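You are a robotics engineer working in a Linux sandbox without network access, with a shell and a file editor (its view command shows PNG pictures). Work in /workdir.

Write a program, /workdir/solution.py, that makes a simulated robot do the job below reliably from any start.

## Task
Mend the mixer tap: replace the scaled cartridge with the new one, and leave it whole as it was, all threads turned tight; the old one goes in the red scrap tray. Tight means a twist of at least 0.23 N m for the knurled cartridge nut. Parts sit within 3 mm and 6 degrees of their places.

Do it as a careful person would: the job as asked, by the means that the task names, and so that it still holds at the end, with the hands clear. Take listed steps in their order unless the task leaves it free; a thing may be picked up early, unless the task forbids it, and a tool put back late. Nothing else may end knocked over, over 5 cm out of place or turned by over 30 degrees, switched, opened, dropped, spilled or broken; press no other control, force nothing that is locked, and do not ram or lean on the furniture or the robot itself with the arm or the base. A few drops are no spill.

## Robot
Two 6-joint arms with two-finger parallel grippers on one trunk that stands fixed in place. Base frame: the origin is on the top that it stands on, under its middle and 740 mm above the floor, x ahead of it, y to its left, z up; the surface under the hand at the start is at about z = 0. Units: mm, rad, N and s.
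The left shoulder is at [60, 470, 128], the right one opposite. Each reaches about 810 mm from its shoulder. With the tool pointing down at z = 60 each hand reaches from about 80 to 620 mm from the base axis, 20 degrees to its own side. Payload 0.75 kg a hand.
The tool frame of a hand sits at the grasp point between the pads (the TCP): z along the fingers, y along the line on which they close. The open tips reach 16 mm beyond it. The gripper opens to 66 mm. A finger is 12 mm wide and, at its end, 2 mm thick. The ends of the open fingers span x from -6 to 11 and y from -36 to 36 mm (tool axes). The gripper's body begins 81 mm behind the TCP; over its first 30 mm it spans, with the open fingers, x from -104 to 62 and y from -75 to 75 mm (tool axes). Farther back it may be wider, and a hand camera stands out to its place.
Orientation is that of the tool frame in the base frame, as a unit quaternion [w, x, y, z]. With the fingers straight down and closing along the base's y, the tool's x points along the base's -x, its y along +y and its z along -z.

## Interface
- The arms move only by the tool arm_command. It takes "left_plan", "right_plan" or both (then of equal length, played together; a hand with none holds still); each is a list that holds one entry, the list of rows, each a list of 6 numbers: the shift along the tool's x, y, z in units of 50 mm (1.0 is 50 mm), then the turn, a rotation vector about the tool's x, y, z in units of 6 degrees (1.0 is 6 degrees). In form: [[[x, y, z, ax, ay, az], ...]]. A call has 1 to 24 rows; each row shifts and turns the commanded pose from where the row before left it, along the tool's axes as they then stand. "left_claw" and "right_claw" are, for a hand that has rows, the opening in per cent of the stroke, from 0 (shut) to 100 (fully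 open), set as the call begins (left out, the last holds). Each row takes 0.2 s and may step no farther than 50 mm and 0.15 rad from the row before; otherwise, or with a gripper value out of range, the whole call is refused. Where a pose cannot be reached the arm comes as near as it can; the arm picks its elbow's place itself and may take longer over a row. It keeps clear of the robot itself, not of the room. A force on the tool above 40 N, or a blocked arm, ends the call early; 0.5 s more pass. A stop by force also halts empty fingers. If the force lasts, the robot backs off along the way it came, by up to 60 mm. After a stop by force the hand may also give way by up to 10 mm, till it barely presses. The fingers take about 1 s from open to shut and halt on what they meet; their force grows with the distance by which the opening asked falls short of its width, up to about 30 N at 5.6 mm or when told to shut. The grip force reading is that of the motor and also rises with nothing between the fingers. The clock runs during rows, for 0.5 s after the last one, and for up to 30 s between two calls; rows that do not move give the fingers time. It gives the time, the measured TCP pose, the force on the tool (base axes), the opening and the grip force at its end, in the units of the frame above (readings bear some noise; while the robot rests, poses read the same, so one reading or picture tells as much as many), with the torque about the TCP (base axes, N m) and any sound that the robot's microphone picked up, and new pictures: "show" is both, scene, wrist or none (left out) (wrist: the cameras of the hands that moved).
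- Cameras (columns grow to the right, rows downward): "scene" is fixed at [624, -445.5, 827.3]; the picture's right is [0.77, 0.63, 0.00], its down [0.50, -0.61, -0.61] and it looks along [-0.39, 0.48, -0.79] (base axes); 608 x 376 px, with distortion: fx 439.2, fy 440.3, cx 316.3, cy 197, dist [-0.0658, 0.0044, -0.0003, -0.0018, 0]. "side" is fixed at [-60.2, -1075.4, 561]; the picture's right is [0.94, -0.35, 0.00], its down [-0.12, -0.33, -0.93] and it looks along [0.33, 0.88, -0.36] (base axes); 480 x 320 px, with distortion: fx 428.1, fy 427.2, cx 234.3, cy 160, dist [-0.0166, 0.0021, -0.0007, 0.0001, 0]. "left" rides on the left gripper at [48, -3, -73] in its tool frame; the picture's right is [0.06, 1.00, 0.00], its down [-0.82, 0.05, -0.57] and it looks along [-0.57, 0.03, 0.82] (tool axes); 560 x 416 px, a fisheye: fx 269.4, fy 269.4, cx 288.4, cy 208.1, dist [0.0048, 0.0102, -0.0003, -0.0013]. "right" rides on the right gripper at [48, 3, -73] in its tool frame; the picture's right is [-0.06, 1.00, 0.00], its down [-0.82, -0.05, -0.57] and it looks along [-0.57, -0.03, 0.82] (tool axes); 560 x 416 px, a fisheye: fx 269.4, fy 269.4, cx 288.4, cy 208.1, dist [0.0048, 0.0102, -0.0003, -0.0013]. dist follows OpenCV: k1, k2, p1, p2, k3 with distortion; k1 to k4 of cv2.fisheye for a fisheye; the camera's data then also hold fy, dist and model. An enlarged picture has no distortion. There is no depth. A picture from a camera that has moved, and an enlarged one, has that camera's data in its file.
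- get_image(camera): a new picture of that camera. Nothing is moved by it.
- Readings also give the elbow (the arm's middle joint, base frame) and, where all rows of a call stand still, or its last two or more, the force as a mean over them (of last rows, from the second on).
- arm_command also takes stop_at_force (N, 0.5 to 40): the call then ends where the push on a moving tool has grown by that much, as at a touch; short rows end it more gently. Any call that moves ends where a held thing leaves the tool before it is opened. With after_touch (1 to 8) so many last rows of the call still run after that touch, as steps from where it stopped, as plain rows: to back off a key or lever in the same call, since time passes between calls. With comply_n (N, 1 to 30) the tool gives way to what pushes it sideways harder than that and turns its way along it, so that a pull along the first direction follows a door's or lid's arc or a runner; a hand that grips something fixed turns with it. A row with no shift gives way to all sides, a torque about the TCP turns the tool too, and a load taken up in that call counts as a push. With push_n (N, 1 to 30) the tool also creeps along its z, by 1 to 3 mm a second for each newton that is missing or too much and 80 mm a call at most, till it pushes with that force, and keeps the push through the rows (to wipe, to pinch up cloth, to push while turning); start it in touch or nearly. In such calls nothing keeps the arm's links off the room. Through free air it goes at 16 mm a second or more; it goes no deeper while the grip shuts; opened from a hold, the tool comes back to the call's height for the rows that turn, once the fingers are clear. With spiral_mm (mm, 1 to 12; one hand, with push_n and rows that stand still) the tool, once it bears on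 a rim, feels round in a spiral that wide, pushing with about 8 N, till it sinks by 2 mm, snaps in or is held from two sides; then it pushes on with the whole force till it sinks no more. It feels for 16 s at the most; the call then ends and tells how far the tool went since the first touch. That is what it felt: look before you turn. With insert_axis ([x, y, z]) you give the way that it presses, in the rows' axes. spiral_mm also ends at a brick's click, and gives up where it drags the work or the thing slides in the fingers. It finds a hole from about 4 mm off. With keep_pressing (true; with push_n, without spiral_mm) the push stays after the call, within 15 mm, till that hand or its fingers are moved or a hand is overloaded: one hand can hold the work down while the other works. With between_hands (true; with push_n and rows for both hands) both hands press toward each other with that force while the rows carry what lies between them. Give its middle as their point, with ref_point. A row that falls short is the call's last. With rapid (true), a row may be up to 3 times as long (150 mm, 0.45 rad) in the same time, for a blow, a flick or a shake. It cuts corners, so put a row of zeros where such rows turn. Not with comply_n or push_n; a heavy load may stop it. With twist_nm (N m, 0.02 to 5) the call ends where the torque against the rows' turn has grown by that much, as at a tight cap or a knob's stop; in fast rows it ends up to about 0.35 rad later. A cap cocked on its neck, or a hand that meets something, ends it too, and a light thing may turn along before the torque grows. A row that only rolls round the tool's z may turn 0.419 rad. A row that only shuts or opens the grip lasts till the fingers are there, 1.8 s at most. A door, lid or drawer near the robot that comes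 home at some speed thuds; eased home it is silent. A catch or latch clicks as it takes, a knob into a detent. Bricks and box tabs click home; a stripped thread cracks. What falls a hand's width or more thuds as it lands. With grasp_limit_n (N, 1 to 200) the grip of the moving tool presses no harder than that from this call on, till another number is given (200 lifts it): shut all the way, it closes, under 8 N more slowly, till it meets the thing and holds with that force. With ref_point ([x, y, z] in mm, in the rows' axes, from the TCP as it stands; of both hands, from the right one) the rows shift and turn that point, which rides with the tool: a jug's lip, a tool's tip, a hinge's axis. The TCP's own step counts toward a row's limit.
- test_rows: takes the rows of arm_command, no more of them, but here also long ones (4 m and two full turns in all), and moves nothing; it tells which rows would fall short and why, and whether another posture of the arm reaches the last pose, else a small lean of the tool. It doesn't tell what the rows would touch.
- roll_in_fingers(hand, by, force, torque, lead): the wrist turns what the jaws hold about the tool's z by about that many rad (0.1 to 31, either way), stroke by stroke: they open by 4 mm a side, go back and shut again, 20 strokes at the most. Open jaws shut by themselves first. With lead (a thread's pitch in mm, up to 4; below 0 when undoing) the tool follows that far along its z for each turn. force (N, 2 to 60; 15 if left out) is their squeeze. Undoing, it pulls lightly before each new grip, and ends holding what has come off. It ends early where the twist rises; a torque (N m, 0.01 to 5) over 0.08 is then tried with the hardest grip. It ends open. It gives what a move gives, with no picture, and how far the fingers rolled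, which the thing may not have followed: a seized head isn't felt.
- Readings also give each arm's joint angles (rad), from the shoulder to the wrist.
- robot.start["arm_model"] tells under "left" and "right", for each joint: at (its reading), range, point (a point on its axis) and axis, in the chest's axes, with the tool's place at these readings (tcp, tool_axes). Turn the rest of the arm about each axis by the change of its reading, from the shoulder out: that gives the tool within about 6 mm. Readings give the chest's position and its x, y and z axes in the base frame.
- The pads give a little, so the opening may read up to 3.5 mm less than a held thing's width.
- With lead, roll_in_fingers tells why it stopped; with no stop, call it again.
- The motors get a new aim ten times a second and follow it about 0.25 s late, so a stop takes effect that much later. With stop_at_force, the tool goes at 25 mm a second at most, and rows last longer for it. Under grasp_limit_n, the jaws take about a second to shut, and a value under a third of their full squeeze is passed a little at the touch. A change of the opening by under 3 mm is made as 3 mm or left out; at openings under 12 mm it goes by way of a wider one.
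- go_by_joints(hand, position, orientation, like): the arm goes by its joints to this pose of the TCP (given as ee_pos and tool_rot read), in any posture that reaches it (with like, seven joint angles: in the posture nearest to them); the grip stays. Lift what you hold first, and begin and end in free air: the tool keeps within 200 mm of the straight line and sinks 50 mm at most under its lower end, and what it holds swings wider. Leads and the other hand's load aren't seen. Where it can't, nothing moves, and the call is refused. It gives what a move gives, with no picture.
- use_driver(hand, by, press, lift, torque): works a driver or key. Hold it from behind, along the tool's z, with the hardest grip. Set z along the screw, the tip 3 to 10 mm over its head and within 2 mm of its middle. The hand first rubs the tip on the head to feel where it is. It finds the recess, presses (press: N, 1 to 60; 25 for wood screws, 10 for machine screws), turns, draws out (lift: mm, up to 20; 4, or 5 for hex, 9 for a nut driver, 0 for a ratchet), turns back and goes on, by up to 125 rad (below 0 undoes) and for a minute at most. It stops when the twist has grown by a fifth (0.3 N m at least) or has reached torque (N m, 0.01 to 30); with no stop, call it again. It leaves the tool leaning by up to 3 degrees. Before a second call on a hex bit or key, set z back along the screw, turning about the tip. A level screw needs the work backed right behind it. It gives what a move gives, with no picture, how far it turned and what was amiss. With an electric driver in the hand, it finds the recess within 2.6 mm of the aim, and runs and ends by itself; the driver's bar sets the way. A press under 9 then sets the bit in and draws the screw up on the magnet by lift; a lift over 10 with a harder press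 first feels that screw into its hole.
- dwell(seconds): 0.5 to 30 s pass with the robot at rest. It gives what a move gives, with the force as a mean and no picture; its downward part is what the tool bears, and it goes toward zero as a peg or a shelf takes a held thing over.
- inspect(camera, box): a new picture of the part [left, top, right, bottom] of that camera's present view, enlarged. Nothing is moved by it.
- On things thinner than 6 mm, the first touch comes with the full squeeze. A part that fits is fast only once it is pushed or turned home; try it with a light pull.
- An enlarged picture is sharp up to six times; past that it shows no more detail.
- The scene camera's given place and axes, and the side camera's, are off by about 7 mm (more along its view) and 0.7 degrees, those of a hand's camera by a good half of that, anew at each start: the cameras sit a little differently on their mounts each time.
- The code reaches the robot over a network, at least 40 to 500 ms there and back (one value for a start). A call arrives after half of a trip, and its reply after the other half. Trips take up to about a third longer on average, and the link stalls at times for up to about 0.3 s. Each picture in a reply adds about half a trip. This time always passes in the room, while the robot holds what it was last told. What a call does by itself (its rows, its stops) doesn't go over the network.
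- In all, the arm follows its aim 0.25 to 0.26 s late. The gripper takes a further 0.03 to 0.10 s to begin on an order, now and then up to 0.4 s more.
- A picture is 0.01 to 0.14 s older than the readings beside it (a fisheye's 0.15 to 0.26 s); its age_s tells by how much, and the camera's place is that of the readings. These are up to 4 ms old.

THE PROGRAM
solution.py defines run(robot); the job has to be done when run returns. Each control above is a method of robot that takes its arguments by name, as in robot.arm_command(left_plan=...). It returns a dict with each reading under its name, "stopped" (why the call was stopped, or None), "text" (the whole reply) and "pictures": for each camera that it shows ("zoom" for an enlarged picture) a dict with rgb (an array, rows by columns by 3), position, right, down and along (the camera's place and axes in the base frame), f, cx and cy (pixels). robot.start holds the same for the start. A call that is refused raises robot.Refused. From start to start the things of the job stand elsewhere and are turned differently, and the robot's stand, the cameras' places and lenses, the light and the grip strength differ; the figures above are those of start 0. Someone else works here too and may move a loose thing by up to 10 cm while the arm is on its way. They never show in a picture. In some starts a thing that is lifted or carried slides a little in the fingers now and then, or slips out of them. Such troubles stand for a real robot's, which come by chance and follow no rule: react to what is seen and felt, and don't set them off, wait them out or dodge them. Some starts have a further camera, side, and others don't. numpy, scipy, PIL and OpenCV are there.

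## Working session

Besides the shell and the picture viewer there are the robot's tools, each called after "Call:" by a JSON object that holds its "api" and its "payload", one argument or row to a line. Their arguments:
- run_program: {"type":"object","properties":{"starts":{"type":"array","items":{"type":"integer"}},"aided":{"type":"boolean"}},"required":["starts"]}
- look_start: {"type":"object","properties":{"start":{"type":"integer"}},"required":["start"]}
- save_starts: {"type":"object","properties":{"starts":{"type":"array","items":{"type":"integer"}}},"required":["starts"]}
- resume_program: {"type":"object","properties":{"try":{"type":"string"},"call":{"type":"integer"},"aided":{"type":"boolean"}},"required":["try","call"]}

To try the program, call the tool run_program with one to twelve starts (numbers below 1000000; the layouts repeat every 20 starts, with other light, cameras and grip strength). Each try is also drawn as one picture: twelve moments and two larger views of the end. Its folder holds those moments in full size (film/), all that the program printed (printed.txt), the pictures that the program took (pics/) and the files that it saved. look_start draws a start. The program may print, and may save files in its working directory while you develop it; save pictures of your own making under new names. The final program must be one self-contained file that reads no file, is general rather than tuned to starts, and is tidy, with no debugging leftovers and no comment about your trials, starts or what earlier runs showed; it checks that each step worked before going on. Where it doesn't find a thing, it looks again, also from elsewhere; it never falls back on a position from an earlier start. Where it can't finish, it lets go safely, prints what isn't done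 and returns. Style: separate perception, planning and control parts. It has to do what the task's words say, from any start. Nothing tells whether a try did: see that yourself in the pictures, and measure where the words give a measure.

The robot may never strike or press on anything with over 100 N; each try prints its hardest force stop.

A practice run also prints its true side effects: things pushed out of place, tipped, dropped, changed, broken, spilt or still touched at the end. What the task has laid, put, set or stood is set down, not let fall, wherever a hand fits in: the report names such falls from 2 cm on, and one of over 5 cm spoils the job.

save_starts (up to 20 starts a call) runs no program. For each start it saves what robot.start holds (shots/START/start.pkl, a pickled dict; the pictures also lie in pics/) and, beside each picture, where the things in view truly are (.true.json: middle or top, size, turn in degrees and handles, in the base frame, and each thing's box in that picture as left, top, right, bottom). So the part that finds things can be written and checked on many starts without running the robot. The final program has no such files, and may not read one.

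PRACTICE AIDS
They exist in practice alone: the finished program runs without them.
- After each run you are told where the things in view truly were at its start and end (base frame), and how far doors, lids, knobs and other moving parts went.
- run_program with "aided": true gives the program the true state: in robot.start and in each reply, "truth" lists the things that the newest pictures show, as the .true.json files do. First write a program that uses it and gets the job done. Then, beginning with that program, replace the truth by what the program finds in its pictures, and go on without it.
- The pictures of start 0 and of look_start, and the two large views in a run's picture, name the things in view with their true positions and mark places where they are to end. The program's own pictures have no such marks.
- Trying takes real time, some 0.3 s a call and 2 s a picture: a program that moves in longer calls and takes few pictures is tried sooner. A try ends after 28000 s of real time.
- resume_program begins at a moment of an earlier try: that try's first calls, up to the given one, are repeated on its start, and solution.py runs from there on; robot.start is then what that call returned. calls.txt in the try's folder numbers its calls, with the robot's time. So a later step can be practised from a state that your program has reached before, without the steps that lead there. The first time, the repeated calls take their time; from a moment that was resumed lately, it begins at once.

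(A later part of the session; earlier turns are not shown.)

Call:
{"api": "run_program", "payload": {
  "starts": [300,301,302,303,304,305,306,307,308,309,310,311]
}}

```text
start 300: the program ran to its end; ended at 826 s after 536 calls; force stops 1, the hardest at 40 N; side effects: none; picture: runs/089_start300/film.png
truly, at the start (base frame, mm): new cartridge middle [387.0, 181.0, 38.0], turned 24.0 degrees; cartridge cover middle [370.0, -20.0, 124.0], turned -90.0 degrees; mixer lever middle [341.0, -20.0, 156.0], turned -90.0 degrees; mixer scrap top [305.0, -225.0, 13.0], turned -90.0 degrees; red scrap tray middle [305.0, -225.0, 20.0], turned -90.0 degrees; basin mixer tap middle [342.0, -20.0, 63.0], turned -90.0 degrees; grey work board middle [360.0, -20.0, 11.0], turned -90.0 degrees; tap leaflet middle [639.0, -6.0, 133.0], turned -90.0 degrees
truly, at the end (base frame, mm): new cartridge middle [372.0, -21.0, 130.0], turned -2.0 degrees; cartridge cover middle [372.0, -21.0, 124.0], turned -97.0 degrees; knurled cartridge nut middle [372.0, -21.0, 121.0], turned 86.0 degrees; mixer lever middle [343.0, -20.0, 156.0], turned -92.0 degrees; scaled cartridge middle [303.0, -225.0, 42.0], turned -180.0 degrees; mixer scrap top [305.0, -225.0, 13.0], turned -90.0 degrees; red scrap tray middle [305.0, -225.0, 20.0], turned -90.0 degrees
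The tap is mended.

start 301: the program ran to its end; ended at 847 s after 548 calls; force stops 1, the hardest at 40 N; side effects: none; picture: runs/089_start301/film.png
truly, at the start (base frame, mm): new cartridge middle [359.0, 194.0, 38.0], turned -32.0 degrees; cartridge cover middle [320.0, 30.0, 124.0], turned -90.0 degrees; mixer lever middle [291.0, 30.0, 156.0], turned -90.0 degrees; mixer scrap top [255.0, -175.0, 13.0], turned -90.0 degrees; basin mixer tap middle [292.0, 30.0, 63.0], turned -90.0 degrees; red scrap tray middle [255.0, -175.0, 20.0], turned -90.0 degrees; grey work board middle [310.0, 30.0, 11.0], turned -90.0 degrees; tap leaflet middle [579.0, -10.0, 133.0], turned -90.0 degrees
truly, at the end (base frame, mm): new cartridge middle [321.0, 31.0, 130.0], turned 89.0 degrees; cartridge cover middle [321.0, 31.0, 124.0], turned -90.0 degrees; mixer lever middle [292.0, 31.0, 156.0], turned -91.0 degrees; scaled cartridge middle [255.0, -174.0, 42.0], turned -120.0 degrees; mixer scrap top [255.0, -175.0, 13.0], turned -90.0 degrees; red scrap tray middle [255.0, -175.0, 20.0], turned -90.0 degrees; basin mixer tap middle [292.0, 31.0, 63.0], turned -91.0 degrees
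The tap is mended.

start 302: the program ran to its end; ended at 952 s after 543 calls; force stops 0; side effects: none; picture: runs/089_start302/film.png
truly, at the start (base frame, mm): new cartridge middle [357.0, 95.0, 38.0], turned -152.0 degrees; cartridge cover middle [370.0, -20.0, 124.0], turned -90.0 degrees; mixer lever middle [341.0, -20.0, 156.0], turned -90.0 degrees; mixer scrap top [305.0, -225.0, 13.0], turned -90.0 degrees; basin mixer tap middle [342.0, -20.0, 63.0], turned -90.0 degrees; red scrap tray middle [305.0, -225.0, 20.0], turned -90.0 degrees; grey work board middle [360.0, -20.0, 11.0], turned -90.0 degrees; tap leaflet middle [612.0, -2.0, 133.0], turned -90.0 degrees
truly, at the end (base frame, mm): new cartridge middle [371.0, -21.0, 130.0], turned 178.0 degrees; cartridge cover middle [371.0, -21.0, 124.0], turned -91.0 degrees; knurled cartridge nut middle [371.0, -21.0, 121.0], turned 34.0 degrees; mixer lever middle [342.0, -20.0, 156.0], turned -91.0 degrees; scaled cartridge middle [305.0, -226.0, 42.0], turned -120.0 degrees; mixer scrap top [305.0, -225.0, 13.0], turned -90.0 degrees; red scrap tray middle [305.0, -225.0, 20.0], turned -90.0 degrees
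Trouble: the new cartridge has moved
The tap is mended.

start 303: the program ran to its end; ended at 844 s after 538 calls; force stops 0; side effects: none; picture: runs/089_start303/film.png
truly, at the start (base frame, mm): new cartridge middle [301.0, 169.0, 38.0], turned 121.0 degrees; cartridge cover middle [270.0, 30.0, 124.0], turned -90.0 degrees; mixer lever middle [241.0, 30.0, 156.0], turned -90.0 degrees; mixer scrap top [205.0, -175.0, 13.0], turned -90.0 degrees; basin mixer tap middle [242.0, 30.0, 63.0], turned -90.0 degrees; red scrap tray middle [205.0, -175.0, 20.0], turned -90.0 degrees; grey work board middle [260.0, 30.0, 11.0], turned -90.0 degrees; tap leaflet middle [523.0, -12.0, 133.0], turned -89.0 degrees
truly, at the end (base frame, mm): new cartridge middle [271.0, 32.0, 130.0], turned 92.0 degrees; cartridge cover middle [271.0, 33.0, 124.0], turned -88.0 degrees; mixer lever middle [243.0, 31.0, 156.0], turned -88.0 degrees; scaled cartridge middle [204.0, -175.0, 42.0], turned -120.0 degrees; mixer scrap top [205.0, -175.0, 13.0], turned -90.0 degrees; red scrap tray middle [205.0, -175.0, 20.0], turned -90.0 degrees
The tap is mended.

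start 304: the program ran to its end; ended at 1038 s after 607 calls; force stops 0; side effects: none; picture: runs/089_start304/film.png
truly, at the start (base frame, mm): new cartridge middle [268.0, 127.0, 38.0], turned -179.0 degrees; cartridge cover middle [270.0, -20.0, 124.0], turned -90.0 degrees; mixer lever middle [241.0, -20.0, 156.0], turned -90.0 degrees; mixer scrap top [205.0, -225.0, 13.0], turned -90.0 degrees; basin mixer tap middle [242.0, -20.0, 63.0], turned -90.0 degrees; red scrap tray middle [205.0, -225.0, 20.0], turned -90.0 degrees; grey work board middle [260.0, -20.0, 11.0], turned -90.0 degrees; tap leaflet middle [515.0, -146.0, 133.0], turned -91.0 degrees
truly, at the end (base frame, mm): new cartridge middle [270.0, -21.0, 130.0], turned 90.0 degrees; cartridge cover middle [269.0, -21.0, 124.0], turned -93.0 degrees; knurled cartridge nut middle [270.0, -21.0, 121.0], turned 118.0 degrees; mixer lever middle [241.0, -21.0, 156.0], turned -90.0 degrees; scaled cartridge middle [204.0, -225.0, 42.0], turned -30.0 degrees; mixer scrap top [205.0, -225.0, 13.0], turned -90.0 degrees; red scrap tray middle [205.0, -225.0, 20.0], turned -90.0 degrees; tap leaflet middle [515.0, -146.0, 133.0], turned -91.0 degrees
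Trouble: the cover does not sit in its place
The tap is mended.

start 305: the program ran to its end; ended at 895 s after 557 calls; force stops 0; side effects: none; picture: runs/089_start305/film.png
truly, at the start (base frame, mm): new cartridge middle [262.0, 220.0, 38.0], turned -61.0 degrees; cartridge cover middle [320.0, 30.0, 124.0], turned -90.0 degrees; mixer lever middle [291.0, 30.0, 156.0], turned -90.0 degrees; mixer scrap top [255.0, -175.0, 13.0], turned -90.0 degrees; basin mixer tap middle [292.0, 30.0, 63.0], turned -90.0 degrees; red scrap tray middle [255.0, -175.0, 20.0], turned -90.0 degrees; grey work board middle [310.0, 30.0, 11.0], turned -90.0 degrees; tap leaflet middle [574.0, -16.0, 133.0], turned -87.0 degrees
truly, at the end (base frame, mm): new cartridge middle [321.0, 30.0, 130.0], turned -91.0 degrees; cartridge cover middle [321.0, 30.0, 124.0], turned -90.0 degrees; mixer lever middle [291.0, 30.0, 156.0], turned -90.0 degrees; scaled cartridge middle [255.0, -174.0, 42.0], turned -120.0 degrees; mixer scrap top [255.0, -175.0, 13.0], turned -90.0 degrees; red scrap tray middle [255.0, -175.0, 20.0], turned -90.0 degrees
The tap is mended.

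start 306: the program ran to its end; ended at 913 s after 540 calls; force stops 0; side effects: none; picture: runs/089_start306/film.png
truly, at the start (base frame, mm): new cartridge middle [312.0, 222.0, 38.0], turned 139.0 degrees; cartridge cover middle [320.0, 30.0, 124.0], turned -90.0 degrees; mixer lever middle [291.0, 30.0, 156.0], turned -90.0 degrees; mixer scrap top [255.0, -175.0, 13.0], turned -90.0 degrees; basin mixer tap middle [292.0, 30.0, 63.0], turned -90.0 degrees; red scrap tray middle [255.0, -175.0, 20.0], turned -90.0 degrees; grey work board middle [310.0, 30.0, 11.0], turned -90.0 degrees; tap leaflet middle [587.0, -52.0, 133.0], turned -87.0 degrees
truly, at the end (base frame, mm): new cartridge middle [320.0, 31.0, 130.0], turned 90.0 degrees; cartridge cover middle [320.0, 31.0, 124.0], turned -87.0 degrees; mixer lever middle [291.0, 31.0, 156.0], turned -90.0 degrees; scaled cartridge middle [251.0, -171.0, 42.0], turned -120.0 degrees; mixer scrap top [255.0, -175.0, 13.0], turned -90.0 degrees; red scrap tray middle [255.0, -175.0, 20.0], turned -90.0 degrees
The tap is mended.

start 307: the program ran to its end; ended at 900 s after 546 calls; force stops 0; side effects: none; picture: runs/089_start307/film.png
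truly, at the start (base frame, mm): new cartridge middle [414.0, 66.0, 38.0], turned -7.0 degrees; cartridge cover middle [320.0, 30.0, 124.0], turned -90.0 degrees; mixer lever middle [291.0, 30.0, 156.0], turned -90.0 degrees; mixer scrap top [255.0, -175.0, 13.0], turned -90.0 degrees; basin mixer tap middle [292.0, 30.0, 63.0], turned -90.0 degrees; red scrap tray middle [255.0, -175.0, 20.0], turned -90.0 degrees; grey work board middle [310.0, 30.0, 11.0], turned -90.0 degrees; tap leaflet middle [574.0, 52.0, 133.0], turned -93.0 degrees
truly, at the end (base frame, mm): new cartridge middle [320.0, 31.0, 130.0], turned 0.0 degrees; cartridge cover middle [320.0, 31.0, 124.0], turned -88.0 degrees; mixer lever middle [291.0, 31.0, 156.0], turned -90.0 degrees; scaled cartridge middle [255.0, -174.0, 42.0], turned -119.0 degrees; mixer scrap top [255.0, -175.0, 13.0], turned -90.0 degrees; red scrap tray middle [255.0, -175.0, 20.0], turned -90.0 degrees; tap leaflet middle [574.0, 52.0, 133.0], turned -93.0 degrees; basin mixer tap middle [291.0, 31.0, 63.0], turned -90.0 degrees
The tap is mended.

start 308: the program ran to its end; ended at 980 s after 603 calls; force stops 1, the hardest at 40 N; side effects: none; picture: runs/089_start308/film.png
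truly, at the start (base frame, mm): new cartridge middle [403.0, 228.0, 38.0], turned 4.0 degrees; cartridge cover middle [370.0, 30.0, 124.0], turned -90.0 degrees; mixer lever middle [341.0, 30.0, 156.0], turned -90.0 degrees; mixer scrap top [305.0, -175.0, 13.0], turned -90.0 degrees; basin mixer tap middle [342.0, 30.0, 63.0], turned -90.0 degrees; red scrap tray middle [305.0, -175.0, 20.0], turned -90.0 degrees; grey work board middle [360.0, 30.0, 11.0], turned -90.0 degrees; tap leaflet middle [646.0, 16.0, 133.0], turned -89.0 degrees
truly, at the end (base frame, mm): new cartridge middle [370.0, 31.0, 130.0], turned 180.0 degrees; cartridge cover middle [370.0, 31.0, 124.0], turned -86.0 degrees; mixer lever middle [341.0, 31.0, 156.0], turned -91.0 degrees; scaled cartridge middle [303.0, -175.0, 42.0], turned -120.0 degrees; mixer scrap top [305.0, -174.0, 13.0], turned -90.0 degrees; red scrap tray middle [305.0, -174.0, 20.0], turned -90.0 degrees; basin mixer tap middle [342.0, 31.0, 63.0], turned -90.0 degrees
Trouble: the lever slipped out of the fingers
Trouble: the lever slipped out of the fingers
Trouble: the lever is not where it was
The tap is mended.

start 309: the program ran to its end; ended at 935 s after 549 calls; force stops 1, the hardest at 40 N; side effects: none; picture: runs/089_start309/film.png
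truly, at the start (base frame, mm): new cartridge middle [350.0, 163.0, 38.0], turned -45.0 degrees; cartridge cover middle [370.0, 30.0, 124.0], turned -90.0 degrees; mixer lever middle [341.0, 30.0, 156.0], turned -90.0 degrees; mixer scrap top [305.0, -175.0, 13.0], turned -90.0 degrees; basin mixer tap middle [342.0, 30.0, 63.0], turned -90.0 degrees; red scrap tray middle [305.0, -175.0, 20.0], turned -90.0 degrees; grey work board middle [360.0, 30.0, 11.0], turned -90.0 degrees; tap leaflet middle [626.0, 43.0, 133.0], turned -94.0 degrees
truly, at the end (base frame, mm): new cartridge middle [371.0, 30.0, 130.0], turned -91.0 degrees; cartridge cover middle [370.0, 30.0, 124.0], turned -89.0 degrees; mixer lever middle [341.0, 32.0, 156.0], turned -92.0 degrees; scaled cartridge middle [305.0, -176.0, 42.0], turned -121.0 degrees; mixer scrap top [305.0, -174.0, 13.0], turned -90.0 degrees; red scrap tray middle [305.0, -174.0, 20.0], turned -90.0 degrees; basin mixer tap middle [342.0, 31.0, 63.0], turned -91.0 degrees
The tap is mended.

start 310: the program ran to its end; ended at 923 s after 547 calls; force stops 1, the hardest at 40 N; side effects: none; picture: runs/089_start310/film.png
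truly, at the start (base frame, mm): new cartridge middle [298.0, 102.0, 38.0], turned -80.0 degrees; cartridge cover middle [320.0, -20.0, 124.0], turned -90.0 degrees; mixer lever middle [291.0, -20.0, 156.0], turned -90.0 degrees; mixer scrap top [255.0, -225.0, 13.0], turned -90.0 degrees; basin mixer tap middle [292.0, -20.0, 63.0], turned -90.0 degrees; red scrap tray middle [255.0, -225.0, 20.0], turned -90.0 degrees; grey work board middle [310.0, -20.0, 11.0], turned -90.0 degrees; tap leaflet middle [583.0, -63.0, 133.0], turned -90.0 degrees
truly, at the end (base frame, mm): new cartridge middle [321.0, -21.0, 130.0], turned -2.0 degrees; cartridge cover middle [320.0, -21.0, 124.0], turned -92.0 degrees; knurled cartridge nut middle [321.0, -21.0, 121.0], turned 79.0 degrees; mixer lever middle [292.0, -19.0, 156.0], turned -94.0 degrees; scaled cartridge middle [254.0, -226.0, 42.0], turned -120.0 degrees; mixer scrap top [255.0, -225.0, 13.0], turned -90.0 degrees; red scrap tray middle [255.0, -225.0, 20.0], turned -90.0 degrees; tap leaflet middle [583.0, -63.0, 133.0], turned -90.0 degrees
The tap is mended.

start 311: the program ran to its end; ended at 859 s after 535 calls; force stops 0; side effects: none; picture: runs/089_start311/film.png
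truly, at the start (base frame, mm): new cartridge middle [207.0, 204.0, 38.0], turned -143.0 degrees; cartridge cover middle [220.0, -20.0, 124.0], turned -90.0 degrees; mixer lever middle [191.0, -20.0, 156.0], turned -90.0 degrees; mixer scrap top [155.0, -225.0, 13.0], turned -90.0 degrees; basin mixer tap middle [192.0, -20.0, 63.0], turned -90.0 degrees; grey work board middle [210.0, -20.0, 11.0], turned -90.0 degrees; tap leaflet middle [487.0, -27.0, 133.0], turned -87.0 degrees; red scrap tray middle [155.0, -225.0, 20.0], turned -90.0 degrees
truly, at the end (base frame, mm): new cartridge middle [220.0, -20.0, 130.0], turned 179.0 degrees; cartridge cover middle [220.0, -21.0, 124.0], turned -87.0 degrees; mixer lever middle [191.0, -21.0, 156.0], turned -89.0 degrees; scaled cartridge middle [155.0, -226.0, 42.0], turned 30.0 degrees; mixer scrap top [155.0, -225.0, 13.0], turned -90.0 degrees; red scrap tray middle [155.0, -225.0, 20.0], turned -90.0 degrees; tap leaflet middle [487.0, -27.0, 133.0], turned -87.0 degrees
Trouble: the new cartridge has moved
The tap is mended.
```

View /workdir/runs/089_start308/film.png

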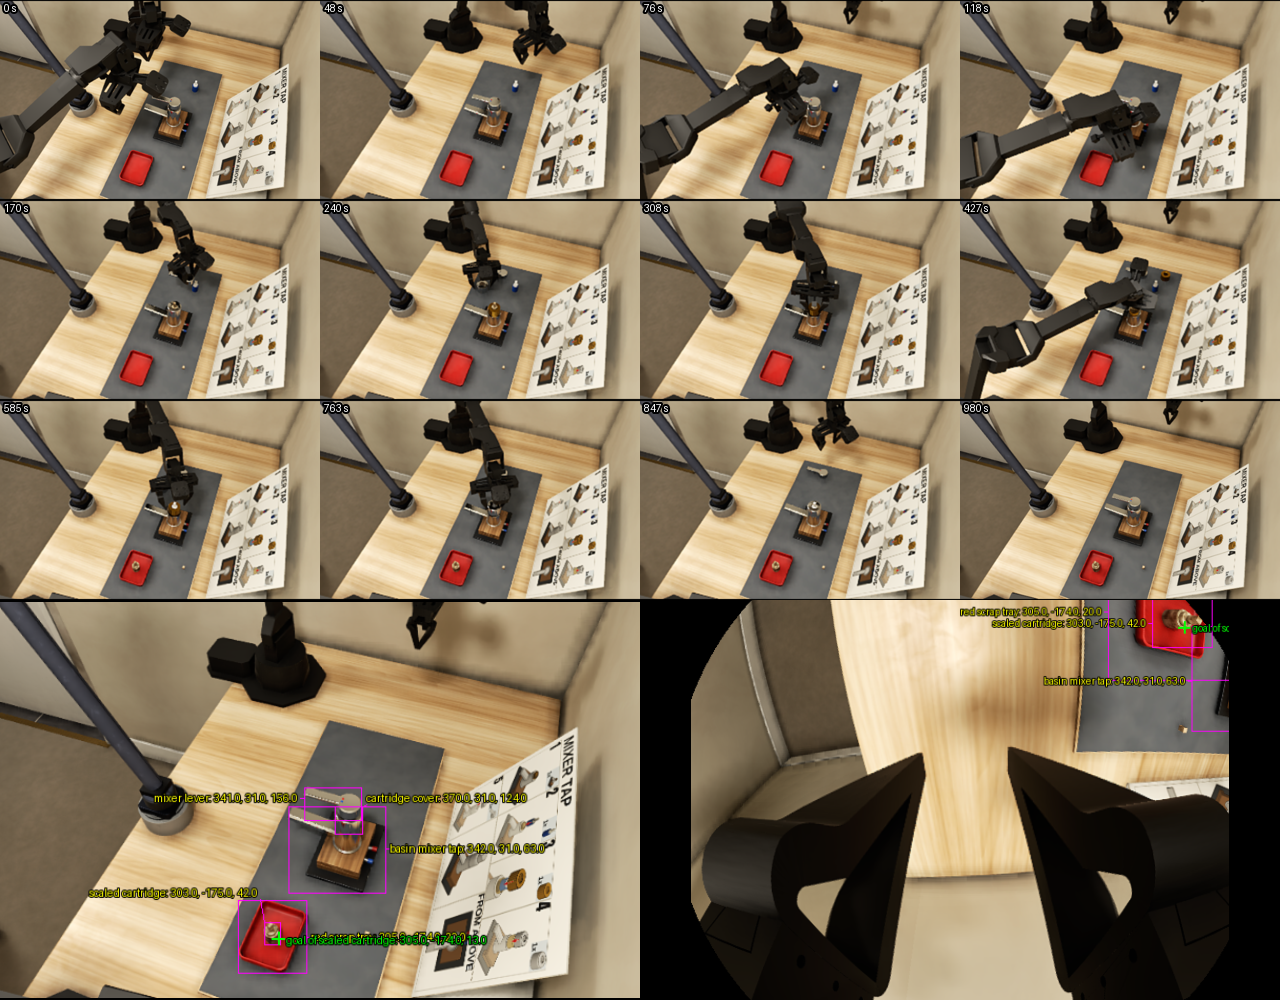

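```bash
cd /workdir; md5sum solution.py final_v14.py runs/089_start308/solution.py; grep -cE "open\(|pickle|truth" solution.py
```

```text
28fb9df255bf4bb3a3c5400896478a6b  solution.py
28fb9df255bf4bb3a3c5400896478a6b  final_v14.py
28fb9df255bf4bb3a3c5400896478a6b  runs/089_start308/solution.py
0
```

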